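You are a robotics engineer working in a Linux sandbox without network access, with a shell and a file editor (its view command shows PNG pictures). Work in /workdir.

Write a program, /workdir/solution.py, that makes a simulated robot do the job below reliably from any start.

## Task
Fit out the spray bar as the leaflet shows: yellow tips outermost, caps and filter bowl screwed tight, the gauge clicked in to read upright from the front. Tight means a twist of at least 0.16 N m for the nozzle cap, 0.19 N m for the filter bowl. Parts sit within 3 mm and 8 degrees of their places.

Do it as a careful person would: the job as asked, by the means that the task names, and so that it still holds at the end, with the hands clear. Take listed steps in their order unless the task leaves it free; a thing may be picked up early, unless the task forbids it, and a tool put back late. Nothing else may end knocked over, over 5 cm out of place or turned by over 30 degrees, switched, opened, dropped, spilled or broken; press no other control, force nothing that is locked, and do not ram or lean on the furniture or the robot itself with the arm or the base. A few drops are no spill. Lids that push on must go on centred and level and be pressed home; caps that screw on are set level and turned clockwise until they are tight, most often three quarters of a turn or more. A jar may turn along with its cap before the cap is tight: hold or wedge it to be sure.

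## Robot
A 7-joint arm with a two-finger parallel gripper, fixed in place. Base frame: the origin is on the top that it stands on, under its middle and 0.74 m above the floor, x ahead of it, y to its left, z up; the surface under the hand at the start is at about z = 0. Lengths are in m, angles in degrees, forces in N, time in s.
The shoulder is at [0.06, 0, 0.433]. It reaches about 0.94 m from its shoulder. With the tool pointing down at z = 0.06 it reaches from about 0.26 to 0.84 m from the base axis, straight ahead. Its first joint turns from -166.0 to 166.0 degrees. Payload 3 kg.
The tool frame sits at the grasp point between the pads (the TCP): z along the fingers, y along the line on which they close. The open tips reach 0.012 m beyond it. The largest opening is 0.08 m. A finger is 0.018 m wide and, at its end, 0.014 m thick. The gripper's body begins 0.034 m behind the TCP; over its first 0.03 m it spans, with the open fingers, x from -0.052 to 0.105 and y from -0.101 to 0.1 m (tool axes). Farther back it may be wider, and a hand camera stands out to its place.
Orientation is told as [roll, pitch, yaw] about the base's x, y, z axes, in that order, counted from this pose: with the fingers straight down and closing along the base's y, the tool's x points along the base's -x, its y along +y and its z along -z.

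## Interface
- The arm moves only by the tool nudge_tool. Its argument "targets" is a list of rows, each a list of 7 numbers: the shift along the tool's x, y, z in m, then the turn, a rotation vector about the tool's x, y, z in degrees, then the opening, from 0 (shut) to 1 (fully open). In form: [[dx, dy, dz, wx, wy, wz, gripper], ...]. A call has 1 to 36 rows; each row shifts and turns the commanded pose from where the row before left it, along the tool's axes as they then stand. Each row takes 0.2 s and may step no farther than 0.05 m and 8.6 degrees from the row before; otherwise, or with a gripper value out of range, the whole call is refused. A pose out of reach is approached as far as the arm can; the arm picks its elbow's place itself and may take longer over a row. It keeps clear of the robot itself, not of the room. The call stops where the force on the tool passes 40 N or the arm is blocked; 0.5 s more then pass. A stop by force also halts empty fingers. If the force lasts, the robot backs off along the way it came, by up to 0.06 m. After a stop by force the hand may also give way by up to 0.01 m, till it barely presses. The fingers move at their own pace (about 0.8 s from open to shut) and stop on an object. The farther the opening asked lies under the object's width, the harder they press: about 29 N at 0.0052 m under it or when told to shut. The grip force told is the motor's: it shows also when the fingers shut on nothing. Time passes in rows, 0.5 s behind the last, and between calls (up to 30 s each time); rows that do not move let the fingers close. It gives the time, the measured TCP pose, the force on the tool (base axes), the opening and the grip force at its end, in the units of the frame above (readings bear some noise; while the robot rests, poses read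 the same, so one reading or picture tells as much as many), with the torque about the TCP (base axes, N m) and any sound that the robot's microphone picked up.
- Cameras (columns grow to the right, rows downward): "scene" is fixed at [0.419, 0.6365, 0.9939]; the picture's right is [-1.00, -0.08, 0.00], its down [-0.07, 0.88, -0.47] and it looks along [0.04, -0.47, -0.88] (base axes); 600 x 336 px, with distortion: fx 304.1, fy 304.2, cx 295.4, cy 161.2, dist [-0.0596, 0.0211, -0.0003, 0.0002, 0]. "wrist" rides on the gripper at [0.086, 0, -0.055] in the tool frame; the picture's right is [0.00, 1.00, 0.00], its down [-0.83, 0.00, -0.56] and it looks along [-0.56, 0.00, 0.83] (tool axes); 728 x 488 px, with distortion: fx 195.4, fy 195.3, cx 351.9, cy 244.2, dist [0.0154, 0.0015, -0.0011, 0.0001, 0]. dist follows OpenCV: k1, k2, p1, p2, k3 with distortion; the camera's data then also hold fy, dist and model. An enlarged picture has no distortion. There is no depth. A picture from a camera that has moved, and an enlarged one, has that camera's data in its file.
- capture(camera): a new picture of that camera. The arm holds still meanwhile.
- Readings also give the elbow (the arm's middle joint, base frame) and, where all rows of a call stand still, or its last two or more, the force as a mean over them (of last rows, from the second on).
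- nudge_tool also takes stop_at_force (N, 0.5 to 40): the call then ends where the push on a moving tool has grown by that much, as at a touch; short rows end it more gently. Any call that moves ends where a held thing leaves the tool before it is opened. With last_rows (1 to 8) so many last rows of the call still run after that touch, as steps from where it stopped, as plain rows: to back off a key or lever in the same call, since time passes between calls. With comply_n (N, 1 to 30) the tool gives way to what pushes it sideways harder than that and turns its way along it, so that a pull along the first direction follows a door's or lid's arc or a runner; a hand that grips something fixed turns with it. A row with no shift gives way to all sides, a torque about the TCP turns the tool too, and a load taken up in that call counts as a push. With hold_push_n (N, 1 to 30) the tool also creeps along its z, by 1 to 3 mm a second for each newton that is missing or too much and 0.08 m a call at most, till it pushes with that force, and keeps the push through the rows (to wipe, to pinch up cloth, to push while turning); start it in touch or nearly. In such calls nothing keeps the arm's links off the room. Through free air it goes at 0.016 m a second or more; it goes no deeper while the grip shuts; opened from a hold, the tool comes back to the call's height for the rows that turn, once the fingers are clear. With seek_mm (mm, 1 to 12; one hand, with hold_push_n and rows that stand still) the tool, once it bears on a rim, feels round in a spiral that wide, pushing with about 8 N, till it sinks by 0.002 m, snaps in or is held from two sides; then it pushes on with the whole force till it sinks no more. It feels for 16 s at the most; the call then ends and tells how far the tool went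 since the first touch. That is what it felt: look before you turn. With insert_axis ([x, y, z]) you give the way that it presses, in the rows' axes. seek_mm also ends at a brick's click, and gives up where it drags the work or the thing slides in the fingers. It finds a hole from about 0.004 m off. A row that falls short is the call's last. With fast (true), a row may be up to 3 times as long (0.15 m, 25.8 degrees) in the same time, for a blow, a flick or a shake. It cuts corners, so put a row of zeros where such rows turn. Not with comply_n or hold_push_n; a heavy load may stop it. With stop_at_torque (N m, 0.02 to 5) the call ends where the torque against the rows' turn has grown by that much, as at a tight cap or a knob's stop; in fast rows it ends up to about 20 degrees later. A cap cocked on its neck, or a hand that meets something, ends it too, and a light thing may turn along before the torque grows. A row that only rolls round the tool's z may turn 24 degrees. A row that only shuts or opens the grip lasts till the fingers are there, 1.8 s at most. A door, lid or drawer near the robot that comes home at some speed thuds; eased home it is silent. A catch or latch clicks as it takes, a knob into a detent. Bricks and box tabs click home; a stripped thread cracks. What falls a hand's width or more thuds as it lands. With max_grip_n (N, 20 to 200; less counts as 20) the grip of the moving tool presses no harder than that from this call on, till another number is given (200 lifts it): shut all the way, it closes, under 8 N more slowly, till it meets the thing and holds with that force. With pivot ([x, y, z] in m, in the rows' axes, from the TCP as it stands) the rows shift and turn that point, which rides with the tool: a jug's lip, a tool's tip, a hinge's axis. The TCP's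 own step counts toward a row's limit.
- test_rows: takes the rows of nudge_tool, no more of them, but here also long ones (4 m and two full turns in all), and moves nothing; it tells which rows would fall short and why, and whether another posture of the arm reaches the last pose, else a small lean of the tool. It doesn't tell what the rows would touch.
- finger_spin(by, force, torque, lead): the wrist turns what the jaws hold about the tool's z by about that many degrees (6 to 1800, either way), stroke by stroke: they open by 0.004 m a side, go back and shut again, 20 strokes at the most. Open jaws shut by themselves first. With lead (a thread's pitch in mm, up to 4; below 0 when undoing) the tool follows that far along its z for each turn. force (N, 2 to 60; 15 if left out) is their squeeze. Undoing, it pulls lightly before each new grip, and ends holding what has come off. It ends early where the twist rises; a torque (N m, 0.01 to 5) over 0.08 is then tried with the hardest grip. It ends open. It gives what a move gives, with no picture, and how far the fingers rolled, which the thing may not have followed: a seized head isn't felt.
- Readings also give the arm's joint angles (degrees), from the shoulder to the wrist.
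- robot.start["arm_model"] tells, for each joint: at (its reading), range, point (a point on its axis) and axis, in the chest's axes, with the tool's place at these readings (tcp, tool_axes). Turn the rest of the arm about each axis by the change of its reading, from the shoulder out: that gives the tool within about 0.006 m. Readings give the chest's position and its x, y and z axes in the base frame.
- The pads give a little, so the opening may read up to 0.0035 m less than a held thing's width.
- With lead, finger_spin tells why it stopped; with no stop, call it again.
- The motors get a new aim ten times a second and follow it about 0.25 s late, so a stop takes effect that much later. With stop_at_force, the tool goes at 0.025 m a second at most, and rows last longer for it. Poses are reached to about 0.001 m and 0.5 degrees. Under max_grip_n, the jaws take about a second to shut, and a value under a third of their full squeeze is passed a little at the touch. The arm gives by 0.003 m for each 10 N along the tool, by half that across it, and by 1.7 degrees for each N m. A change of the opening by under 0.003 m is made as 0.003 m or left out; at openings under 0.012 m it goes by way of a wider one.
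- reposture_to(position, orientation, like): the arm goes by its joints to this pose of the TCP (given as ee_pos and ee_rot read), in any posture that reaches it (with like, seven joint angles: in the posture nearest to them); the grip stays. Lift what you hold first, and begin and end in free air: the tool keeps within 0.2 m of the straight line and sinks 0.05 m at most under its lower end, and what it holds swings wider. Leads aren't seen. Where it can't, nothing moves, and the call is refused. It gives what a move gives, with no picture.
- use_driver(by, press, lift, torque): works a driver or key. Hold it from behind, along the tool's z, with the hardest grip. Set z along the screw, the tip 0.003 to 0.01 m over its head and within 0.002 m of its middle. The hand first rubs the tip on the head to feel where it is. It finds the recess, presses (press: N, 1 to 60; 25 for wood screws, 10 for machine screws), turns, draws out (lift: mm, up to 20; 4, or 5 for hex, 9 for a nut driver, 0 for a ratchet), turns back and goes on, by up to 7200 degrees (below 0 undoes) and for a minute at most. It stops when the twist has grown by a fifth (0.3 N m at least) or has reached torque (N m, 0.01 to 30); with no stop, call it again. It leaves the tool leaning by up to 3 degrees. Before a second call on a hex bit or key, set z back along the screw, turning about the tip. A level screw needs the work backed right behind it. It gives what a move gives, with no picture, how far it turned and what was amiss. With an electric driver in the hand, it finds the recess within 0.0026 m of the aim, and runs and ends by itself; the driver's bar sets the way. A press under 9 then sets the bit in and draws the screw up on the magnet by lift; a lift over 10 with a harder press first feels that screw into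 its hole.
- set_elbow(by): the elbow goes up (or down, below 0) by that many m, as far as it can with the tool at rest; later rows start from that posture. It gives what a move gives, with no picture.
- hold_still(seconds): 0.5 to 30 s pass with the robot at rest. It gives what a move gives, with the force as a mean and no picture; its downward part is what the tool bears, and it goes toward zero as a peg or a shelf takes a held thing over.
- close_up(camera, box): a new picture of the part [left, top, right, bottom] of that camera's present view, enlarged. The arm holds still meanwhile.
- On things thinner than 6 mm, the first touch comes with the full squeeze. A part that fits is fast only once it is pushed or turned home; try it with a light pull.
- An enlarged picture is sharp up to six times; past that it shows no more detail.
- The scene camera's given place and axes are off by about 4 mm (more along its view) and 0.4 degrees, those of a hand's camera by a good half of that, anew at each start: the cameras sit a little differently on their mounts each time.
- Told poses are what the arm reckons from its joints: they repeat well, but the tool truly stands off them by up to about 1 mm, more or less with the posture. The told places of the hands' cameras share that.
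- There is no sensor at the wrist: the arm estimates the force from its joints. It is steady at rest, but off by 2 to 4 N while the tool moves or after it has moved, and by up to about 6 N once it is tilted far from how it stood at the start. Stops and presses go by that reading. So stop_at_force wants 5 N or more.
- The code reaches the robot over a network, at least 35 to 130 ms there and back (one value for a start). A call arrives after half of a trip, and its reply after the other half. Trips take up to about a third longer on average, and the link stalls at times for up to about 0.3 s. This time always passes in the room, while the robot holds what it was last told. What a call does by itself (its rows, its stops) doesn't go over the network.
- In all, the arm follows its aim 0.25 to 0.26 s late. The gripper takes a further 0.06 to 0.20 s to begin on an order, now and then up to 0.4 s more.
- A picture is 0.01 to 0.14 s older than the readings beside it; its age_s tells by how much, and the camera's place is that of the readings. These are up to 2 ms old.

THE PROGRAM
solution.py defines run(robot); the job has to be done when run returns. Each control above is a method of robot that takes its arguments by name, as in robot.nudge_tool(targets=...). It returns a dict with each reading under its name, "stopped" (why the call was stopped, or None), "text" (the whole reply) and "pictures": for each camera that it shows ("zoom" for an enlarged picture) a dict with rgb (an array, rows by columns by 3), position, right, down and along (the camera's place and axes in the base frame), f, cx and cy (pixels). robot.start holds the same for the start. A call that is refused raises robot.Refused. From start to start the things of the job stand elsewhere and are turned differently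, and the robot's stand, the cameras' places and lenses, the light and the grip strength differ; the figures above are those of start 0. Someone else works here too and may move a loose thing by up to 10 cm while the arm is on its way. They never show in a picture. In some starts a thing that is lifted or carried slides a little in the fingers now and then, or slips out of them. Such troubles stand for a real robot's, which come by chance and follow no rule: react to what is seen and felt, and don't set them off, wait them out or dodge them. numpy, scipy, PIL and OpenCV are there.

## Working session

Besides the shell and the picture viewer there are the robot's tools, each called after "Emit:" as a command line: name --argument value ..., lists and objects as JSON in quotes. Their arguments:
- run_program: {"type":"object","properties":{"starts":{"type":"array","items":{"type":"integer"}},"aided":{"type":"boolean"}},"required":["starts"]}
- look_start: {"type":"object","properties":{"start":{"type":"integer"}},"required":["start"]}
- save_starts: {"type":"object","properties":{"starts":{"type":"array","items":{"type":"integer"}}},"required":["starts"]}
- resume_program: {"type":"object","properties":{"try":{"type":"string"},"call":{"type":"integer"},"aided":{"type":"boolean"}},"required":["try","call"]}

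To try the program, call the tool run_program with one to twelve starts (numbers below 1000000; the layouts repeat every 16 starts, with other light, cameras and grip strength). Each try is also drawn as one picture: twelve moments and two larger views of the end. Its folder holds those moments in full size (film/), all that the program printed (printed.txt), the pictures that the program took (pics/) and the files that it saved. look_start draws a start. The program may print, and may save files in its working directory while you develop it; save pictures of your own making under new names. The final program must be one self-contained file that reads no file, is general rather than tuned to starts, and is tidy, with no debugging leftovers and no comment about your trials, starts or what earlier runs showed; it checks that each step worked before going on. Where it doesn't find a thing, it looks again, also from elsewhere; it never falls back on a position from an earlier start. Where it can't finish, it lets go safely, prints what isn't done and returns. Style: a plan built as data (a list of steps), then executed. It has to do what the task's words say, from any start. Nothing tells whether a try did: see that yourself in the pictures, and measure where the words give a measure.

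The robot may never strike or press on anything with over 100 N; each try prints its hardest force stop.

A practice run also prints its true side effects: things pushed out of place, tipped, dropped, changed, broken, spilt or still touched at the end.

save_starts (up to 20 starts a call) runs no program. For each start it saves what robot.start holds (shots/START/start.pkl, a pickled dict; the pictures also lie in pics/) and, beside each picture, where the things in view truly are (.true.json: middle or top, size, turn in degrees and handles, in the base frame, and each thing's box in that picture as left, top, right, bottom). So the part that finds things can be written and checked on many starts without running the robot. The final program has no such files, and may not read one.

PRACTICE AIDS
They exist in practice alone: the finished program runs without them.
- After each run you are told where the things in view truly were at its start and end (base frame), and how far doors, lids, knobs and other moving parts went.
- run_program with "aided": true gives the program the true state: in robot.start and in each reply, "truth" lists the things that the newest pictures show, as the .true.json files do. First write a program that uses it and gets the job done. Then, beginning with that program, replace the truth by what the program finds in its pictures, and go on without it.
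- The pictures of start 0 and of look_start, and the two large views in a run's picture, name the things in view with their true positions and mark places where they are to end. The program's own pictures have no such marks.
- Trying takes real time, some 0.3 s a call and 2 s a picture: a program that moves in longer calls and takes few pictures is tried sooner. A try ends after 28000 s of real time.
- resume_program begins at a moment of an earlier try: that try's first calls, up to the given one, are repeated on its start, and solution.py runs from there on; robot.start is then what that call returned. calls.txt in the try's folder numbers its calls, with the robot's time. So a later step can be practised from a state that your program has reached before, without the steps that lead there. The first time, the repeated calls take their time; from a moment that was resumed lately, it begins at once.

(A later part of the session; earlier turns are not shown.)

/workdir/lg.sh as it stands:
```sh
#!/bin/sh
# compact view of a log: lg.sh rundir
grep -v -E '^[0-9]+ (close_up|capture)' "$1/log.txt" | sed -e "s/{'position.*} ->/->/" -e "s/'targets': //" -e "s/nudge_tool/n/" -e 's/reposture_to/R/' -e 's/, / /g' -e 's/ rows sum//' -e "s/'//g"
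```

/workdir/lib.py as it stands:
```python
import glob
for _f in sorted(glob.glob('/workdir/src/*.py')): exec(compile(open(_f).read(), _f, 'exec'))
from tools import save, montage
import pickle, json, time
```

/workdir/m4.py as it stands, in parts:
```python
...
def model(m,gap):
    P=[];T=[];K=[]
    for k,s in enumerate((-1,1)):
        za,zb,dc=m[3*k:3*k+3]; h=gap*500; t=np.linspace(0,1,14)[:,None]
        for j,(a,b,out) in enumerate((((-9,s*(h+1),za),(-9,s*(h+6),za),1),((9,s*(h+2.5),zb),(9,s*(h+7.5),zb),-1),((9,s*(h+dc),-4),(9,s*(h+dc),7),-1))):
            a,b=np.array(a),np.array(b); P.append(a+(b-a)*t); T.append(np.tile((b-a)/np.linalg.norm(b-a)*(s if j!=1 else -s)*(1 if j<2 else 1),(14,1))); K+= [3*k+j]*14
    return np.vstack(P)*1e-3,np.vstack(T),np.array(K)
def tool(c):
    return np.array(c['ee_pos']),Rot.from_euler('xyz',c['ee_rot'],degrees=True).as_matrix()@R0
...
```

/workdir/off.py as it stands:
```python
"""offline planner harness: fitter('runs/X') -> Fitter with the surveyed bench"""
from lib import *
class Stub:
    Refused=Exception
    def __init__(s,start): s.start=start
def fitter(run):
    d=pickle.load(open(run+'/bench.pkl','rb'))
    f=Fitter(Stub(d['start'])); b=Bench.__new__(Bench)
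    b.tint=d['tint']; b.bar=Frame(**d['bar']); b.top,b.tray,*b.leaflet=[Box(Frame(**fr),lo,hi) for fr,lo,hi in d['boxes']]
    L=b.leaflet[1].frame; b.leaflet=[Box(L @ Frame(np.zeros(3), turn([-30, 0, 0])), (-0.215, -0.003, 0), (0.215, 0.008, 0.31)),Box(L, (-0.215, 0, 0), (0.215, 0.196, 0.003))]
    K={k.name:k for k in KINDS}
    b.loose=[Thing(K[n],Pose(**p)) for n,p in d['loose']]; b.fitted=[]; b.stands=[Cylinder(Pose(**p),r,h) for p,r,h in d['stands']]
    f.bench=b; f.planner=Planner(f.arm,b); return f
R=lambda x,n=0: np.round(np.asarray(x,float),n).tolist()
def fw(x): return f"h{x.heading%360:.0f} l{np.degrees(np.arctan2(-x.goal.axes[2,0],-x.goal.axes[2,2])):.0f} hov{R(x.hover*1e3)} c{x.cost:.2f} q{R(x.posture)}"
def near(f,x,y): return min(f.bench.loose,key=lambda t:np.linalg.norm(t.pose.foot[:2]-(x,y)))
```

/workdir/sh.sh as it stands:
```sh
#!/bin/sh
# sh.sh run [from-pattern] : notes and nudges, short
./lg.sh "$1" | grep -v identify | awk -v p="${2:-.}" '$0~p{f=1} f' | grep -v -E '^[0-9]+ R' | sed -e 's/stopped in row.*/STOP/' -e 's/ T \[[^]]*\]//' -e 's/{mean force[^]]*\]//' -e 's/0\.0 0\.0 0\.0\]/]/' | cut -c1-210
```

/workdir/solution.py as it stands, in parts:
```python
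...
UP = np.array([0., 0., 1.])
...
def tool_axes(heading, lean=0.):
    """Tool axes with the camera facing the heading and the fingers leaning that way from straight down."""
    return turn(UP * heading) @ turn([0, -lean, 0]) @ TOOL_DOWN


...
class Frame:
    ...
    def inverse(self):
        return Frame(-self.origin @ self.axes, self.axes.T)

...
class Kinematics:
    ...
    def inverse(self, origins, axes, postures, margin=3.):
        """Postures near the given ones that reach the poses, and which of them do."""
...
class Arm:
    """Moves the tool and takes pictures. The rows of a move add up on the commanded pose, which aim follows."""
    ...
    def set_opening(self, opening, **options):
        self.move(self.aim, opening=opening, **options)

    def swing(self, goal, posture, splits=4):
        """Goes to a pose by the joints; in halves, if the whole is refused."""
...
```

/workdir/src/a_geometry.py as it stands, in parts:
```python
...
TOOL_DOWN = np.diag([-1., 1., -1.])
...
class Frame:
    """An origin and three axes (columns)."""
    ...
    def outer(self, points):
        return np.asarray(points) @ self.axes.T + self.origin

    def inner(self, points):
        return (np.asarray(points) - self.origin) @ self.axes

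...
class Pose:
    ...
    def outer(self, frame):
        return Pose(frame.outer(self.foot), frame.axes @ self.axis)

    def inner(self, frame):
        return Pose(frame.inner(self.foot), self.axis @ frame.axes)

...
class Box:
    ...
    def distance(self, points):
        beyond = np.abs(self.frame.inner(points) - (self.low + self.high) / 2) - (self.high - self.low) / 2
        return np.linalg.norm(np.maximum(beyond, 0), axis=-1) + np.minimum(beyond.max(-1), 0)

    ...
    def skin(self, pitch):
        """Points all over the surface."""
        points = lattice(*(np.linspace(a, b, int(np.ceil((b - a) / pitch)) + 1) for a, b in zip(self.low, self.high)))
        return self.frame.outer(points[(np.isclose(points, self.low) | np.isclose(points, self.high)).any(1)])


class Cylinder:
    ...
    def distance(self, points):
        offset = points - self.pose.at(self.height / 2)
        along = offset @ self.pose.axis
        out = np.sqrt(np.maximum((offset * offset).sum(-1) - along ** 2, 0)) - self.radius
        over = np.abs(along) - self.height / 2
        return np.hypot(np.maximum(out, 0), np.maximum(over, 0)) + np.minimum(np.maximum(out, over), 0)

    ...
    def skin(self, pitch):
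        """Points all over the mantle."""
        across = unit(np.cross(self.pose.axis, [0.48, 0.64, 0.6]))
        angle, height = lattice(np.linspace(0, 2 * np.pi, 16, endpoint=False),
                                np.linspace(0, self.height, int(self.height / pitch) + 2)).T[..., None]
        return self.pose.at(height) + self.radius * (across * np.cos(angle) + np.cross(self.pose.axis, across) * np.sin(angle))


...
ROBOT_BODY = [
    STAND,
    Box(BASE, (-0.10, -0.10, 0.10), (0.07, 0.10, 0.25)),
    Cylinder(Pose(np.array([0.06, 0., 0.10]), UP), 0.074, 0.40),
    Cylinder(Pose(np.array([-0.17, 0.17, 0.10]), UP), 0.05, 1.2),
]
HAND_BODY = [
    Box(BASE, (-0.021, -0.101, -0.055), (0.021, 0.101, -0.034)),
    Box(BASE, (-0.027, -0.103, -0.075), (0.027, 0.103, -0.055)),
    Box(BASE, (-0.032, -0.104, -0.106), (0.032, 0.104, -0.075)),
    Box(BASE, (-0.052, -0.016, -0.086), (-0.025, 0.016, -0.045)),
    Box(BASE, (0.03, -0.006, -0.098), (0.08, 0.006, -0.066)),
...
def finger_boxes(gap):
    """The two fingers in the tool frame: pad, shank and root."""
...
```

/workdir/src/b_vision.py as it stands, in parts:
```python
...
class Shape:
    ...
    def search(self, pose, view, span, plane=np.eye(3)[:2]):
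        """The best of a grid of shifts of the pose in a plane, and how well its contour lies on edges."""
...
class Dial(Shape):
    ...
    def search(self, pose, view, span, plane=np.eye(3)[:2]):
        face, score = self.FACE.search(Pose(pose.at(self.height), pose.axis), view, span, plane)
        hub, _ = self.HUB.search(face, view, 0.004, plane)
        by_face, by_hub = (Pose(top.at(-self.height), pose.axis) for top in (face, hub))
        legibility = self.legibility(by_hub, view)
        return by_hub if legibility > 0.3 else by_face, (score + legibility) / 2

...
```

```bash
cd /workdir && grep -E '^(510|511) ' runs/030_start2/log.txt | cut -c1-900; grep -h -o 'out of reach[^}]*' runs/0*/log.txt | sed 's/row [0-9]*//g' | cut -c1-200 | sort | uniq -c | sort -rn | head; grep -h REFUSED runs/030*/log.txt | cut -c1-500
```

```text
510 nudge_tool {'targets': '14 rows sum [0.0, -0.0, 134.4, 0.0, 0.0, 0.0] g 38.0', 'stop_at_force': 10} -> 692.0 [0.1825, 0.0468, 0.0427] [20.9, 55.1, -7.1] F [0.0, -0.4, -0.9] T [0.14, -0.07, 0.33] gap 0.0384 0.1   {'out of reach, approached as far as the arm can': "row 11 (row 11: the arm would meet the robot's body; short by 0.005 m and 0.0 degrees)", 'stops so far': '1, the hardest at 40 N'} 
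511 nudge_tool {'targets': '9 rows sum [0.2, -0.4, 33.2, -0.1, -0.1, -0.1] g 38.0', 'stop_at_force': 10} -> 693.0 [0.182, 0.0467, 0.0427] [20.9, 55.1, -7.2] F [0.5, 0.1, -1.1] T [0.11, -0.07, 0.24] gap 0.0384 0.0   {'out of reach, approached as far as the arm can': "row 2 (row 2: the arm would meet the robot's body; short by 0.004 m and 0.0 degrees)", 'stops so far': '1, the hardest at 40 N'} 
     14 out of reach, approached as far as the arm can': " (: the arm would meet the robot's body; short by 0.004 m and 0.0 degrees)", 'stops so far': '1, the hardest at 40 N'
      6 out of reach, approached as far as the arm can': " (: the arm would meet the robot's body; short by 0.006 m and 0.0 degrees)", 'stops so far': '1, the hardest at 40 N'
      5 out of reach, approached as far as the arm can': " (: the arm would meet the robot's body; short by 0.003 m and 0.0 degrees)", 'stops so far': '1, the hardest at 40 N'
      4 out of reach, approached as far as the arm can': " (: the arm would meet the robot's body; short by 0.005 m and 0.0 degrees)", 'stops so far': '1, the hardest at 40 N'
      2 out of reach, approached as far as the arm can': ' (: joint 2, 7 at its end (1 is at the shoulder); short by 0.002 m and 4.0 degrees)'
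      2 out of reach, approached as far as the arm can': " (: the arm would meet the robot's body; short by 0.003 m and 0.0 degrees)"
      1 out of reach, approached as far as the arm can': ' (: joint 2, 7 at its end (1 is at the shoulder); short by 0.001 m and 6.0 degrees)'
      1 out of reach, approached as far as the arm can': " (: the arm would meet the robot's body; short by 0.01 m and 0.0 degrees)", 'stops so far': '1, the hardest at 40 N'
      1 out of reach, approached as far as the arm can': " (: the arm would meet the robot's body; short by 0.009 m and 0.0 degrees)", 'stops so far': '1, the hardest at 40 N'
      1 out of reach, approached as far as the arm can': " (: the arm would meet the robot's body; short by 0.009 m and 0.0 degrees)"
REFUSED reposture_to {'position': [0.336, 0.067, 0.127], 'orientation': [-3.494, 4.306, 89.407], 'like': [18.546, 20.212, 15.412, 157.161, 104.187, -11.133, -161.008]} it found no way there; nothing moved
REFUSED reposture_to {'position': [0.336, 0.067, 0.127], 'orientation': [-3.494, 4.306, 89.407], 'like': [18.546, 20.212, 15.412, 157.161, 104.187, -11.133, -161.008]} it found no way there; nothing moved
REFUSED reposture_to {'position': [0.378, -0.236, 0.204], 'orientation': [-9.032, 16.229, 25.266], 'like': [-47.421, 4.361, 12.8, 153.451, -42.818, 29.391, -22.266]} it found no way there; nothing moved
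REFUSED reposture_to {'position': [0.434, -0.123, 0.181], 'orientation': [-1.981, -13.168, 30.366], 'like': [-47.911, 9.731, 34.5, 158.925, 45.891, 3.195, -90.083]} it found no way there; nothing moved
REFUSED reposture_to {'position': [0.434, -0.123, 0.181], 'orientation': [-1.981, -13.168, 30.366], 'like': [-47.911, 9.731, 34.5, 158.925, 45.891, 3.195, -90.083]} it found no way there; nothing moved
REFUSED reposture_to {'position': [0.379, -0.236, 0.204], 'orientation': [-9.031, 16.198, 25.325], 'like': [-47.43, 4.509, 12.806, 153.298, -42.837, 29.372, -22.299]} it found no way there; nothing moved
REFUSED reposture_to {'position': [0.436, -0.126, 0.182], 'orientation': [-2.359, -13.307, 30.617], 'like': [-47.715, 9.604, 34.203, 158.699, 46.231, 3.186, -90.7]} it found no way there; nothing moved
```

```bash
cd /workdir
cat > t25.py <<'EOF'
from off import *
ax=Rotation.from_euler('xyz',[20.9,55.1,-7.2],degrees=True).as_matrix()@TOOL_DOWN
F=Frame(np.array([.182,.0467,.0427]),ax)
for i,b in enumerate(HAND_BODY+finger_boxes(.038)):
    pts=F.outer(b.skin(.003))
    print(i,[R(o.distance(pts).min()*1e3,1) for o in ROBOT_BODY[:3]])
EOF
python t25.py; grep -l "meet the robot" runs/0*/log.txt; grep -n "meet the robot" runs/030_start[3-7]/log.txt | cut -c1-420
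```

```text
0 [9.4, 93.5, 50.9]
1 [19.1, 97.8, 53.5]
2 [30.1, 105.8, 63.3]
3 [79.2, 162.2, 105.0]
4 [52.9, 111.4, 48.6]
5 [43.0, 83.4, 21.4]
6 [25.9, 105.6, 63.7]
7 [24.9, 108.5, 61.4]
8 [26.8, 110.8, 60.0]
9 [34.2, 118.3, 80.5]
10 [47.1, 128.5, 85.3]
11 [56.7, 135.5, 89.1]
runs/030_start2/log.txt
runs/030_start7/log.txt
runs/030_start7/log.txt:688:578 nudge_tool {'targets': '12 rows sum [-0.0, 0.0, 110.8, 0.0, 0.0, 0.0] g 38.0', 'stop_at_force': 10} -> 812.5 [0.1885, 0.0258, 0.0393] [8.6, 48.8, -7.6] F [-0.2, 1.0, 1.5] T [-0.1, -0.12, 0.2] gap 0.0384 0.0   {'out of reach, approached as far as the arm can': "row 11 (row 11: the arm would meet the robot's body; short by 0.009 m and 0.0 degrees)"} 
runs/030_start7/log.txt:689:579 nudge_tool {'targets': '6 rows sum [-0.8, -0.4, 20.0, 0.1, 0.1, -0.1] g 38.0', 'stop_at_force': 10} -> 813.4 [0.1884, 0.0254, 0.0381] [8.6, 48.8, -7.6] F [0.0, 1.1, 1.9] T [-0.16, -0.09, 0.21] gap 0.0384 0.0   {'out of reach, approached as far as the arm can': "row 2 (row 2: the arm would meet the robot's body; short by 0.003 m and 0.0 degrees)"} 
runs/030_start7/log.txt:720:603 nudge_tool {'targets': '12 rows sum [0.0, -0.0, 113.9, 0.0, 0.0, 0.0] g 38.0', 'stop_at_force': 10} -> 871.8 [0.1864, 0.0254, 0.0359] [10.9, 50.0, -6.0] F [1.4, 1.1, 3.5] T [-0.08, -0.1, 0.14] gap 0.0377 0.1   {'out of reach, approached as far as the arm can': "row 11 (row 11: the arm would meet the robot's body; short by 0.007 m and 0.0 degrees)"} 
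runs/030_start7/log.txt:721:604 nudge_tool {'targets': '5 rows sum [0.3, 0.2, 16.4, -0.2, -0.1, 0.2] g 38.0', 'stop_at_force': 10} -> 872.6 [0.1864, 0.0254, 0.036] [10.9, 50.0, -6.0] F [1.4, 1.1, 3.5] T [-0.08, -0.1, 0.14] gap 0.0377 0.2   {'out of reach, approached as far as the arm can': "row 1 (row 1: the arm would meet the robot's body; short by 0.003 m and 0.0 degrees)"} 
```

```bash
cd /workdir && ./sh.sh runs/030_start4 'fit .strainer port 3' | head -42
```

```text
  # > fit (strainer port 3)
  # > search (strainer)
  # choose (strainer port 3) -> (strainerP[333.6 232.9 0.0] Way(at [334.2 232.9 38.4] h0 l-10 hov[0.0 0.0 72.0] c2.17 q[25.0 20.0 13.0 155.0 7.0 13.0 30.0])) 4.4s
  # > take (strainerP[333.6 232.9 0.0] Way(at [334.2 232.9 38.4] h0 l-10 hov[0.0 0.0 72.0] c2.17 q[25.0 20.0 13.0 155.0 7.0 13.0 30.0]))
274 n {1 [0.0 0.0 0.0 ] g 32.0} -> 398.7 [0.3039 0.1003 0.1265] [0.2 0.6 29.8] F [-1.0 0.4 -0.5] gap 0.0325 0.2   } 
  # notice 2 3 1 2 3 1 1 1
282 n {1 [0.0 0.0 0.0 ] g 32.0} -> 408.4 [0.3342 0.233 0.1104] [0.1 10.0 0.2] F [1.4 -0.8 0.9] gap 0.0325 0.1   } 
283 n {7 [-11.8 0.0 66.9 ] g 32.0 stop_at_force: 10} -> 411.7 [0.3345 0.2331 0.0423] [0.1 10.0 0.2] F [0.0 -0.3 0.3] gap 0.0325 0.1    
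284 n {2 [-0.7 0.0 3.9 ] g 32.0 stop_at_force: 10} -> 412.6 [0.3345 0.2328 0.038] [0.1 10.0 0.2] F [0.3 -1.2 1.0] gap 0.0325 0.0    
287 n {1 [0.0 0.0 0.0 ] g 0.0} -> 414.9 [0.3345 0.2328 0.0381] [0.1 10.0 0.2] F [0.2 -1.2 1.0] gap 0.0198 30.5   } 
288 n {1 [0.7 0.0 -3.9 ] g 0.0 stop_at_force: 18} -> 415.7 [0.3347 0.2326 0.0416] [0.1 10.0 0.2] F [-0.5 0.3 -0.1] gap 0.0198 30.2    
289 n {1 [0.0 0.0 0.0 ] g 0.0} -> 416.5 [0.3347 0.2327 0.0414] [0.1 10.0 0.2] F [-0.5 0.3 0.0] gap 0.0198 29.9   } 
290 n {4 [11.8 0.0 -66.9 ] g 0.0} -> 417.9 [0.3335 0.2325 0.1096] [0.1 10.0 0.2] F [0.7 2.3 -0.4] gap 0.0198 29.6    
  # measure_load like 0.90 d[0.2 0.0 0.2] P[-4.4 -0.0 33.9]ax[0.174 0.0 -0.985] lean -10.0 tilt 0.1 TRUE strainer d[-0.1 -0.5 0.3] tilt 0 yaw -68.0
  # way_to_socket (port 3) -> Way(at [299.8 34.5 84.2] h90 l-10 hov[0.0 10.0 40.0] c0.84 q[19.0 22.0 16.0 159.0 111.0 -15.0 -166.0]) 
  # > put (port 3 Way(at [299.8 34.5 84.2] h90 l-10 hov[0.0 10.0 40.0] c0.84 q[19.0 22.0 16.0 159.0 111.0 -15.0 -166.0]))
REFUSED R {position: [0.336 0.067 0.127] orientation: [-3.494 4.306 89.407] like: [18.546 20.212 15.412 157.161 104.187 -11.133 -161.008]} it found no way there; nothing moved
REFUSED R {position: [0.336 0.067 0.127] orientation: [-3.494 4.306 89.407] like: [18.546 20.212 15.412 157.161 104.187 -11.133 -161.008]} it found no way there; nothing moved
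  # measure_load like 0.89 d[0.6 -0.1 -0.1] P[-4.4 -0.0 33.9]ax[0.174 0.0 -0.985] lean -10.0 tilt 0.2 TRUE strainer d[0.1 -0.3 0.8] tilt 0 yaw 21.0
  # locate SdarkP[299.8 32.9 73.5]->(P[300.1 32.5 73.6] 1) TRUE none
301 n {2 [8.2 -0.2 13.6 ] g 0.0} -> 430.9 [0.2996 0.0344 0.1122] [-0.1 10.2 90.1] F [0.7 0.4 0.6] gap 0.0198 30.1    
302 n {9 [-4.4 0.0 24.6 ] g 0.0 stop_at_force: 7.0} -> 432.3 [0.2999 0.0342 0.1054] [-0.1 10.2 90.0] F [0.2 1.5 1.5] gap 0.0198 29.5 STOP
303 n {21 [-4.3 0.0 23.9 -0.1 -0.2 0.0] g 0.0 stop_at_force: 7.0} -> 436.8 [0.3001 0.0345 0.0873] [-0.1 10.2 90.0] F [-1.1 0.4 1.0] gap 0.0198 30.0 STOP
304 n {6 [-1.1 0.0 6.1 -0.1 -0.2 0.0] g 0.0 stop_at_force: 7.0} -> 437.9 [0.3 0.0344 0.0873] [-0.1 10.2 90.0] F [-2.5 0.4 -0.6] gap 0.0198 30.3 STOP
  # seat (F[300.1 34.0 84.2] h90.0) -> False 
305 n {5 [4.4 -0.0 -24.5 ] g 0.0 stop_at_force: 18} -> 439.5 [0.2995 0.0341 0.112] [-0.3 9.8 90.0] F [0.8 0.1 0.8] gap 0.0198 30.1    
306 n {1 [0.0 0.0 0.0 ] g 0.0} -> 440.3 [0.2996 0.0343 0.112] [-0.3 9.7 90.0] F [0.8 0.2 0.7] gap 0.0198 29.8   } 
307 n {1 [-7.7 -0.0 -13.6 ] g 0.0} -> 441.3 [0.3003 0.044 0.1246] [0.0 9.7 90.1] F [1.3 0.8 -0.5] gap 0.0198 29.6    
  # !! TROUBLE in put the strainer does not go into place
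  # > recover ()
308 hold_still {seconds: 2.0} -> 443.9 [0.2999 0.0438 0.1241] [0.1 9.8 90.1] F [0.7 0.5 -1.3] gap 0.0198 30.1   } 
  # way_to_socket (port 3) -> Way(at [300.1 31.4 84.2] h280 l-10 hov[2.0 -10.0 40.0] c0.89 q[-16.0 21.0 -5.0 159.0 -115.0 -12.0 -186.0]) 
  # > put (port 3 Way(at [300.1 31.4 84.2] h280 l-10 hov[2.0 -10.0 40.0] c0.89 q[-16.0 21.0 -5.0 159.0 -115.0 -12.0 -186.0]))
  # !! TROUBLE in put the arm has no free route
  # > recover ()
309 hold_still {seconds: 2.0} -> 448.1 [0.2999 0.0438 0.1241] [0.1 9.8 90.1] F [0.8 0.4 -1.3] gap 0.0198 30.3   } 
  # way_to_socket (port 3) -> Way(at [299.3 31.4 84.2] h250 l-10 hov[-3.0 -9.0 40.0] c1.08 q[-46.0 23.0 24.0 159.0 -137.0 -1.0 -136.0]) 
  # > put (port 3 Way(at [299.3 31.4 84.2] h250 l-10 hov[-3.0 -9.0 40.0] c1.08 q[-46.0 23.0 24.0 159.0 -137.0 -1.0 -136.0]))
  # !! TROUBLE in put the arm has no free route
  # > recover ()
310 hold_still {seconds: 2.0} -> 452.9 [0.2999 0.0438 0.1241] [0.1 9.8 90.1] F [0.6 0.4 -1.2] gap 0.0198 30.2   } 
  # way_to_socket (port 3) -> None 
```

```bash
cd /workdir && ./sh.sh runs/030_start5 'fit .blue tip port 2' | head -75
```

```text
  # > fit (blue tip port 2)
  # > search (blue tip)
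  # choose (blue tip port 2) -> (blue tipP[383.3 -180.0 -1.3] Way(at [383.8 -180.3 17.5] h330 l-10 hov[0.0 0.0 73.0] c0.00 q[-29.0 25.0 0.0 151.0 0.0 15.0 1.0])) 5.2s
  # > take (blue tipP[383.3 -180.0 -1.3] Way(at [383.8 -180.3 17.5] h330 l-10 hov[0.0 0.0 73.0] c0.00 q[-29.0 25.0 0.0 151.0 0.0 15.0 1.0]))
440 n {1 [0.0 0.0 0.0 ] g 32.0} -> 657.3 [0.3408 -0.0969 0.1191] [0.1 10.1 -20.1] F [0.2 2.5 -1.4] gap 0.0323 0.1   } 
  # notice 0 0 1 2 3 1 1 1
  # locate SblueP[383.3 -180.0 -1.3]->(P[384.0 -179.3 0.4] 1) TRUE tip d[0.0 0.3 -0.4] tilt 0 yaw -23.0
447 n {1 [0.0 0.9 -1.7 ] g 32.0} -> 662.8 [0.3849 -0.1795 0.0924] [-0.1 10.1 -30.2] F [0.2 2.0 -2.0] gap 0.0323 0.0    
448 n {7 [-12.0 0.0 68.2 ] g 32.0 stop_at_force: 10} -> 666.1 [0.3845 -0.1799 0.0233] [-0.1 10.1 -30.2] F [0.2 1.5 -1.4] gap 0.0323 0.1    
449 n {1 [-0.7 0.0 3.9 ] g 32.0 stop_at_force: 10} -> 667.0 [0.3846 -0.1796 0.0193] [-0.1 10.1 -30.2] F [1.0 0.8 -0.8] gap 0.0323 0.1    
  # locate SblueP[384.0 -179.3 0.4]->(P[384.6 -179.5 0.2] 1) TRUE tip d[-0.6 0.5 -0.2] tilt 0 yaw -23.0
452 n {1 [0.0 0.0 0.0 ] g 0.0} -> 669.4 [0.3845 -0.1795 0.0193] [-0.1 10.1 -30.2] F [1.1 0.8 -0.6] gap 0.0146 38.9   } 
453 n {1 [0.4 0.0 -2.3 ] g 0.0 stop_at_force: 18} -> 670.3 [0.3843 -0.1794 0.022] [-0.1 10.1 -30.2] F [0.9 1.4 -1.6] gap 0.0146 39.0    
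454 n {1 [0.0 0.0 0.0 ] g 0.0} -> 671.1 [0.3845 -0.1795 0.0219] [-0.1 10.1 -30.2] F [0.9 1.4 -1.6] gap 0.0146 38.9   } 
455 n {4 [12.0 0.0 -68.2 ] g 0.0} -> 672.5 [0.3844 -0.1794 0.0913] [-0.1 10.2 -30.2] F [1.9 1.7 -3.4] gap 0.0146 39.2    
  # measure_load like 1.00 d[0.0 -0.5 -0.0] P[-3.4 0.0 18.8]ax[0.175 -0.0 -0.985] lean -10.1 tilt 0.1 TRUE tip d[-0.5 0.4 -0.1] tilt 0 yaw -23.0
  # way_to_socket (port 2) -> Way(at [421.8 -1.9 105.1] h0 l-10 hov[10.0 0.0 23.0] c0.01 q[-0.0 17.0 -0.0 153.0 -0.0 20.0 -0.0]) 
  # > put (port 2 Way(at [421.8 -1.9 105.1] h0 l-10 hov[10.0 0.0 23.0] c0.01 q[-0.0 17.0 -0.0 153.0 -0.0 20.0 -0.0]))
  # measure_load like 1.00 d[0.1 -0.3 0.2] P[-3.4 0.0 18.8]ax[0.175 -0.0 -0.985] lean -10.1 tilt 0.1 TRUE tip d[-0.6 -0.2 -0.3] tilt 0 yaw 7.0
  # locate SredP[421.9 -1.9 50.0]->(P[423.3 -1.8 50.2] 0.719) TRUE strainer d[-0.3 -0.2 0.3] tilt 0 yaw 28.0
464 n {2 [6.4 0.1 13.3 ] g 0.0} -> 680.2 [0.4235 -0.0017 0.1169] [0.0 10.1 -0.1] F [1.7 0.6 2.4] gap 0.0146 38.7    
465 n {3 [-1.4 0.0 7.9 ] g 0.0 stop_at_force: 7.0} -> 681.2 [0.4235 -0.0018 0.1169] [0.0 10.2 -0.1] F [1.2 1.1 2.1] gap 0.0146 39.6 STOP
466 n {13 [-2.6 -0.0 14.6 0.0 -0.1 -0.1] g 0.0 stop_at_force: 7.0} -> 682.7 [0.4238 -0.0019 0.1168] [0.0 10.2 -0.1] F [0.7 1.7 1.7] gap 0.0146 39.0 STOP
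  # seat (F[423.2 -1.8 105.1] h0.0) -> False 
467 n {1 [-7.3 0.0 -12.8 ] g 0.0} -> 683.5 [0.4321 -0.0018 0.1275] [0.0 10.3 -0.1] F [0.3 2.2 -2.3] gap 0.0146 39.0    
468 n {1 [-1.0 -0.1 -0.8 -0.0 -0.1 0.0] g 0.0} -> 684.3 [0.4334 -0.0017 0.1286] [0.0 10.2 -0.1] F [-0.1 1.3 -2.5] gap 0.0146 39.2    
  # !! TROUBLE in put the blue tip does not go into place
  # > recover ()
469 hold_still {seconds: 2.0} -> 686.9 [0.4333 -0.0017 0.1285] [0.0 10.2 -0.1] F [-0.2 1.3 -2.6] gap 0.0146 39.1   } 
  # way_to_socket (port 2) -> Way(at [421.8 -1.9 105.1] h330 l-10 hov[9.0 -5.0 23.0] c0.14 q[-16.0 17.0 13.0 154.0 2.0 19.0 24.0]) 
  # > put (port 2 Way(at [421.8 -1.9 105.1] h330 l-10 hov[9.0 -5.0 23.0] c0.14 q[-16.0 17.0 13.0 154.0 2.0 19.0 24.0]))
  # measure_load like 1.00 d[0.0 -0.7 -0.1] P[-3.4 0.0 18.8]ax[0.175 -0.0 -0.985] lean -10.1 tilt 0.2 TRUE tip d[-0.4 0.8 -0.6] tilt 0 yaw -23.0
  # locate SredP[421.9 -1.9 50.0]->(P[422.5 -2.4 50.1] 0.632) TRUE strainer d[-0.5 0.4 0.4] tilt 0 yaw 27.0
475 n {2 [7.0 -0.2 13.4 ] g 0.0} -> 692.2 [0.4229 -0.0027 0.1172] [0.1 9.9 -29.9] F [1.7 1.4 1.9] gap 0.0146 38.8    
476 n {3 [-1.4 -0.0 7.9 ] g 0.0 stop_at_force: 7.0} -> 693.4 [0.423 -0.0029 0.1172] [0.1 9.9 -29.9] F [1.8 2.1 0.8] gap 0.0146 39.0 STOP
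477 n {13 [-2.6 -0.0 14.9 0.1 0.2 0.1] g 0.0 stop_at_force: 7.0} -> 694.9 [0.4235 -0.0026 0.1168] [0.0 9.9 -29.9] F [1.7 1.6 0.7] gap 0.0146 38.7 STOP
  # seat (F[422.4 -2.4 105.1] h330.0) -> False 
478 n {1 [-7.4 -0.0 -12.8 ] g 0.0} -> 695.7 [0.4306 -0.007 0.1278] [0.0 9.9 -30.0] F [0.7 1.4 -2.2] gap 0.0146 38.9    
  # !! TROUBLE in put the blue tip does not go into place
  # > recover ()
479 hold_still {seconds: 2.0} -> 698.3 [0.4305 -0.0071 0.1276] [0.0 9.9 -30.0] F [0.6 1.6 -2.2] gap 0.0146 39.0   } 
  # way_to_socket (port 2) -> Way(at [421.8 -2.0 105.1] h30 l-10 hov[9.0 5.0 23.0] c0.15 q[16.0 17.0 -13.0 154.0 -2.0 18.0 -25.0]) 
  # > put (port 2 Way(at [421.8 -2.0 105.1] h30 l-10 hov[9.0 5.0 23.0] c0.15 q[16.0 17.0 -13.0 154.0 -2.0 18.0 -25.0]))
  # measure_load like 1.00 d[0.1 -0.1 0.1] P[-3.4 0.0 18.8]ax[0.175 -0.0 -0.985] lean -10.1 tilt 0.1 TRUE tip d[-1.0 -0.4 -0.7] tilt 0 yaw 37.0
  # locate SredP[421.9 -1.9 50.0]->(P[422.8 -1.9 50.0] 0.719) TRUE strainer d[0.2 -0.1 0.5] tilt 0 yaw 27.0
486 n {2 [6.9 -0.4 13.4 0.0 0.0 -0.0] g 0.0} -> 704.9 [0.4229 -0.0016 0.117] [-0.1 9.9 29.9] F [1.8 0.4 0.9] gap 0.0146 38.7    
487 n {3 [-1.4 0.0 7.9 ] g 0.0 stop_at_force: 7.0} -> 706.0 [0.4233 -0.0015 0.1165] [-0.1 10.0 29.9] F [2.7 1.0 1.4] gap 0.0146 38.6 STOP
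488 n {13 [-2.5 0.0 14.2 -0.1 0.1 -0.1] g 0.0 stop_at_force: 7.0} -> 707.5 [0.4233 -0.0013 0.1163] [0.0 10.0 29.9] F [2.5 1.5 0.3] gap 0.0146 38.7 STOP
  # seat (F[422.7 -1.9 105.1] h30.0) -> False 
489 n {1 [-7.7 0.0 -13.4 ] g 0.0} -> 708.3 [0.4315 0.0036 0.1281] [0.0 10.0 29.9] F [0.3 0.6 -0.6] gap 0.0146 38.8    
  # !! TROUBLE in put the blue tip does not go into place
  # > recover ()
490 hold_still {seconds: 2.0} -> 710.9 [0.4314 0.0036 0.1281] [0.0 10.0 29.9] F [0.2 0.6 -0.8] gap 0.0146 39.3   } 
  # way_to_socket (port 2) -> None 
  # > set_down ()
  # > lower (Way(at [399.9 180.0 19.1] h30 l-10 hov[0.0 0.0 72.0] c0.01 q[29.0 25.0 -1.0 148.0 -0.0 16.0 -2.0]) [0.4 0.18 0.0])
  # measure_load like 1.00 d[0.2 0.1 0.0] P[-3.4 0.0 18.8]ax[0.175 -0.0 -0.985] lean -10.1 tilt 0.2 TRUE tip d[-0.2 -0.0 0.0] tilt 0 yaw 37.0
495 n {7 [-11.6 0.0 65.0 ] g 0.0 stop_at_force: 10} -> 719.7 [0.4005 0.1802 0.025] [0.0 9.9 29.9] F [-0.2 0.5 -1.0] gap 0.0146 39.3    
496 n {4 [-1.2 0.0 6.9 ] g 0.0 stop_at_force: 6} -> 721.4 [0.4001 0.1803 0.0193] [0.0 9.9 29.9] F [0.0 1.0 0.5] gap 0.0146 39.4 STOP
497 n {1 [0.0 0.0 0.0 ] g 32.0} -> 722.4 [0.4001 0.1803 0.0192] [0.0 9.9 29.9] F [0.2 1.0 0.1] gap 0.0316 0.0   } 
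498 n {1 [1.0 0.0 -5.7 ] g 32.0} -> 723.2 [0.4 0.1801 0.0249] [0.0 9.9 29.9] F [-0.7 0.1 -1.7] gap 0.0316 0.1    
499 n {4 [11.3 0.0 -65.0 ] g 32.0} -> 724.6 [0.4006 0.1803 0.0909] [0.0 9.9 29.9] F [0.8 1.2 -1.5] gap 0.0316 0.1    
  # notice 0 0 1 2 3 1 1 1
  # > search (blue tip)
  # choose (blue tip port 2) -> (blue tipP[399.5 179.9 0.3] Way(at [399.5 179.9 17.7] h30 l-0 hov[0.0 0.0 72.0] c0.00 q[28.0 26.0 -0.0 154.0 -0.0 0.0 -2.0])) 6.6s
  # > take (blue tipP[399.5 179.9 0.3] Way(at [399.5 179.9 17.7] h30 l-0 hov[0.0 0.0 72.0] c0.00 q[28.0 26.0 -0.0 154.0 -0.0 0.0 -2.0]))
504 n {1 [0.0 0.0 0.0 ] g 32.0} -> 734.7 [0.4007 0.1804 0.0908] [0.0 9.9 29.9] F [0.9 1.4 -1.3] gap 0.0316 0.1   } 
  # notice 0 0 1 2 3 1 1 1
  # locate SblueP[399.5 179.9 0.3]->(P[399.6 179.8 0.6] 1) TRUE tip d[0.4 0.2 -0.6] tilt 0 yaw 37.0
510 n {1 [-0.0 -0.1 -0.3 ] g 32.0} -> 739.3 [0.3997 0.18 0.0897] [0.1 -0.1 29.9] F [1.4 -0.2 -1.3] gap 0.0316 0.0    
511 n {7 [0.0 0.0 67.7 ] g 32.0 stop_at_force: 10} -> 742.7 [0.3997 0.1803 0.0223] [0.1 -0.1 29.9] F [1.7 2.2 -0.4] gap 0.0316 0.1    
512 n {1 [0.0 0.0 4.0 ] g 32.0 stop_at_force: 10} -> 743.5 [0.3993 0.18 0.0172] [0.1 0.0 29.9] F [1.7 1.9 0.3] gap 0.0316 0.0    
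  # locate SblueP[399.6 179.8 0.6]->(P[400.7 180.5 -0.2] 1) TRUE tip d[-0.7 -0.5 0.2] tilt 0 yaw 37.0
515 n {1 [-1.3 0.1 0.8 ] g 32.0 stop_at_force: 10} -> 745.5 [0.4004 0.1802 0.0173] [0.1 -0.1 29.9] F [1.8 1.7 0.1] gap 0.0316 0.0    
516 n {1 [0.0 0.0 0.0 ] g 0.0} -> 746.5 [0.4003 0.1802 0.0172] [0.1 -0.1 29.9] F [1.6 1.7 0.0] gap 0.0146 38.9   } 
```

```bash
cd /workdir && cat > t25.py <<'EOF'
from off import *
import re
seen=set()
for run in ('030_start2','030_start7'):
  for l in open(f'runs/{run}/log.txt'):
    if 'meet the robot' not in l: continue
    m=re.search(r'-> [\d.]+ (\[[^]]*\]) (\[[^]]*\])',l); p,r=eval(m[1]),eval(m[2])
    ax=Rotation.from_euler('xyz',r,degrees=True).as_matrix()@TOOL_DOWN
    F=Frame(np.array(p),ax); out=[]
    for i,b in enumerate(HAND_BODY+finger_boxes(.038)):
        pts=F.outer(b.skin(.003))
        for j,o in enumerate(ROBOT_BODY[:3]):
            d=o.distance(pts); out.append((R(d.min()*1e3,1),i,j,R(F.inner(pts[d.argmin()])*1e3),R(pts[d.argmin()]*1e3)))
    out.sort(); print(R(np.array(p)*1e3),r,out[0],[o[:3] for o in out[1:4]])
EOF
python t25.py | awk 'NR%3==0'; grep -E '^(465|466|476|487) ' runs/030_start5/log.txt | cut -c100-520; grep -n "identify strainer" runs/030_start4/log.txt | head
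```

```text
[183.0, 48.0, 43.0] [22.5, 54.3, -5.7] (11.0, 0, 0, [21.0, -101.0, -34.0], [154.0, -55.0, 56.0]) [(19.9, 1, 0), (20.8, 5, 2), (25.9, 7, 0)]
[182.0, 47.0, 43.0] [21.9, 54.9, -6.5] (10.2, 0, 0, [21.0, -101.0, -34.0], [153.0, -56.0, 56.0]) [(19.2, 1, 0), (21.3, 5, 2), (25.6, 7, 0)]
[184.0, 46.0, 44.0] [21.8, 54.2, -6.7] (10.2, 0, 0, [21.0, -101.0, -34.0], [154.0, -58.0, 58.0]) [(19.7, 1, 0), (20.8, 5, 2), (25.6, 7, 0)]
[184.0, 46.0, 43.0] [21.9, 54.3, -6.6] (10.8, 0, 0, [21.0, -101.0, -34.0], [154.0, -57.0, 57.0]) [(19.9, 1, 0), (21.2, 5, 2), (26.2, 7, 0)]
[183.0, 47.0, 43.0] [20.8, 53.9, -7.1] (10.5, 0, 0, [21.0, -101.0, -34.0], [155.0, -57.0, 58.0]) [(20.1, 1, 0), (20.7, 5, 2), (25.9, 7, 0)]
[184.0, 45.0, 42.0] [18.6, 53.4, -9.1] (10.2, 0, 0, [21.0, -101.0, -34.0], [155.0, -58.0, 59.0]) [(20.2, 1, 0), (20.9, 5, 2), (26.4, 7, 0)]
[184.0, 46.0, 44.0] [22.0, 53.9, -7.0] (10.2, 0, 0, [21.0, -101.0, -34.0], [154.0, -58.0, 58.0]) [(19.5, 1, 0), (21.0, 5, 2), (25.9, 7, 0)]
[182.0, 48.0, 42.0] [20.8, 54.1, -7.6] (9.4, 0, 0, [21.0, -101.0, -34.0], [152.0, -55.0, 56.0]) [(17.9, 1, 0), (19.9, 5, 2), (25.5, 7, 0)]
[184.0, 47.0, 44.0] [21.4, 54.0, -6.7] (10.9, 0, 0, [21.0, -101.0, -34.0], [155.0, -56.0, 57.0]) [(20.4, 1, 0), (21.2, 5, 2), (26.1, 7, 0)]
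[182.0, 47.0, 42.0] [22.2, 54.8, -6.9] (9.4, 0, 0, [21.0, -101.0, -34.0], [152.0, -56.0, 56.0]) [(17.5, 1, 0), (20.5, 5, 2), (25.3, 7, 0)]
[188.0, 26.0, 39.0] [8.6, 48.8, -7.6] (20.4, 5, 2, [98.0, -15.0, -47.0], [154.0, 8.0, 142.0]) [(29.7, 0, 0), (34.1, 6, 0), (34.9, 7, 0)]
[186.0, 25.0, 36.0] [10.9, 50.0, -6.0] (19.9, 5, 2, [98.0, -15.0, -47.0], [154.0, 5.0, 139.0]) [(27.8, 0, 0), (35.2, 7, 0), (35.5, 6, 0)]
} -> 681.2 [0.4235, -0.0018, 0.1169] [0.0, 10.2, -0.1] F [1.2, 1.1, 2.1] T [-0.27, 0.01, 0.08] gap 0.0146 39.6 stopped in row 2: the force on the tool changed by as much as was asked; the commanded pose now lies on the row's line, as far along as the tool got ["stopped in row 2: the force on the tool changed by as much as was asked; the commanded pose now lies on the row's line, as far along as the tool got"] {'stoppe
: 7.0} -> 682.7 [0.4238, -0.0019, 0.1168] [0.0, 10.2, -0.1] F [0.7, 1.7, 1.7] T [-0.4, 0.06, 0.08] gap 0.0146 39.0 stopped in row 4: the force on the tool changed by as much as was asked; the commanded pose now lies on the row's line, as far along as the tool got ["stopped in row 4: the force on the tool changed by as much as was asked; the commanded pose now lies on the row's line, as far along as the tool got"] {'st
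0} -> 693.4 [0.423, -0.0029, 0.1172] [0.1, 9.9, -29.9] F [1.8, 2.1, 0.8] T [-0.28, -0.03, 0.25] gap 0.0146 39.0 stopped in row 3: the force on the tool changed by as much as was asked; the commanded pose now lies on the row's line, as far along as the tool got ["stopped in row 3: the force on the tool changed by as much as was asked; the commanded pose now lies on the row's line, as far along as the tool got"] {'stopp
} -> 706.0 [0.4233, -0.0015, 0.1165] [-0.1, 10.0, 29.9] F [2.7, 1.0, 1.4] T [-0.13, 0.25, 0.18] gap 0.0146 38.6 stopped in row 3: the force on the tool changed by as much as was asked; the commanded pose now lies on the row's line, as far along as the tool got ["stopped in row 3: the force on the tool changed by as much as was asked; the commanded pose now lies on the row's line, as far along as the tool got"] {'stopp
16:  # identify strainer(P[385.0, 239.5, -1.0] 0.667)
18:  # identify strainer(P[381.6, 413.8, -1.0] 0.699)
20:  # identify strainer(P[333.6, 232.9, 0.0] 0.909)
54:  # identify strainer(P[186.3, 52.0, -1.2] 0.672)
```

```bash
cd /workdir && cat > x_probe.py <<'EOF'
import pickle
def _run(robot):
    arm = Arm(robot); out = []
    arm.set_opening(0.038)
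    for heading, lean, start, target in [
        (0, -55, (.32, 0, .06), (.10, 0, .06)), (0, -55, (.32, 0, .03), (.10, 0, .03)), (0, -55, (.32, 0, .1), (.10, 0, .1)),
        (0, -55, (.32, .04, .03), (.10, .04, .03)), (0, -55, (.32, .07, .03), (.10, .07, .03)), (0, -55, (.32, .1, .03), (.10, .1, .03)),
        (0, -55, (.32, .15, .03), (.08, .15, .03)), (0, -55, (.32, -.12, .03), (.08, -.12, .03)), (0, -40, (.32, .15, .02), (.08, .15, .02)),
        (0, -20, (.34, .15, .02), (.08, .15, .02)), (0, -20, (.34, 0, .02), (.08, 0, .02)), (0, -40, (.34, 0, .02), (.08, 0, .02)),
        (180, 30, (.32, .15, .02), (.08, .15, .02)), (180, 30, (.32, 0, .02), (.08, 0, .02)), (20, -55, (.32, .1, .03), (.10, .03, .03)),
        (-90, -40, (.08, -.3, .02), (.08, -.08, .02)), (90, 30, (.08, -.3, .02), (.08, -.08, .02))]:
        start, target = np.array(start), np.array(target)
        axes = tool_axes(heading, lean); up = start + UP * .08
        seeds = arm.model.seeds(up[None], axes[None])[0]
        q, ok = arm.model.inverse(np.tile(up, (5, 1)), np.tile(axes, (5, 1, 1)), seeds)
        if not ok.any(): print('no ik', heading, lean); continue
        try: arm.swing(Frame(up, axes), q[ok][0])
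        except Trouble as t: print(t); continue
        rows = [[*((start - arm.tool.origin) @ arm.tool.axes), 0, 0, 0, .475]] + [[*((target - start) / 30 @ arm.tool.axes), 0, 0, 0, .475]] * 30
        r = robot.test_rows(targets=[[float(x) for x in row] for row in rows])
        out.append((heading, lean, start, target, r['text']))
    pickle.dump(out, open('probe.pkl', 'wb'))
EOF
cat src/*.py x_probe.py > solution.py; echo "run=_run" >> solution.py
```

```text
(no output)
```

Emit:
run_program --starts '[2]' --aided true

```text
start 2: the program ran to its end; ended at 37 s after 35 calls; force stops 0; side effects: none; picture: runs/031_start2/film.png
truly, at the start (base frame, m): nozzle strainer middle [0.431, 0.41, 0.022], turned 102.0 degrees; yellow spray tip middle [0.155, 0.063, 0.011], turned -98.0 degrees; nozzle strainer middle [0.391, 0.467, 0.022], turned -6.0 degrees; blue spray tip middle [0.144, -0.17, 0.011], turned -87.0 degrees; nozzle strainer middle [0.202, 0.737, 0.022], turned 171.0 degrees; blue spray tip middle [0.387, 0.111, 0.011], turned -71.0 degrees; nozzle strainer middle [0.222, 0.278, 0.022], turned 155.0 degrees; yellow spray tip middle [0.26, -0.07, 0.011], turned -80.0 degrees; filter element middle [0.396, 0.303, 0.028], turned -81.0 degrees; nozzle cap middle [0.461, -0.003, 0.014], turned -86.0 degrees; nozzle cap middle [0.209, -0.103, 0.014], turned -92.0 degrees; nozzle cap middle [0.337, 0.02, 0.014], turned -60.0 degrees; nozzle cap middle [0.345, -0.087, 0.014], turned -72.0 degrees; filter bowl middle [0.193, 0.517, 0.023], turned -121.0 degrees; pressure gauge middle [0.19, 0.125, 0.031], turned -90.0 degrees
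truly, at the end (base frame, m): nozzle strainer middle [0.431, 0.41, 0.022], turned 102.0 degrees; yellow spray tip middle [0.155, 0.063, 0.011], turned -98.0 degrees; nozzle strainer middle [0.391, 0.467, 0.022], turned -6.0 degrees; blue spray tip middle [0.144, -0.17, 0.011], turned -87.0 degrees; nozzle strainer middle [0.202, 0.737, 0.022], turned 171.0 degrees; blue spray tip middle [0.387, 0.111, 0.011], turned -71.0 degrees; nozzle strainer middle [0.222, 0.278, 0.022], turned 155.0 degrees; yellow spray tip middle [0.26, -0.07, 0.011], turned -80.0 degrees; filter element middle [0.396, 0.303, 0.028], turned -81.0 degrees; nozzle cap middle [0.461, -0.003, 0.014], turned -86.0 degrees; nozzle cap middle [0.209, -0.103, 0.014], turned -92.0 degrees; nozzle cap middle [0.337, 0.02, 0.014], turned -60.0 degrees; nozzle cap middle [0.345, -0.087, 0.014], turned -72.0 degrees; filter bowl middle [0.193, 0.517, 0.023], turned -121.0 degrees; pressure gauge middle [0.19, 0.125, 0.031], turned -90.0 degrees
```

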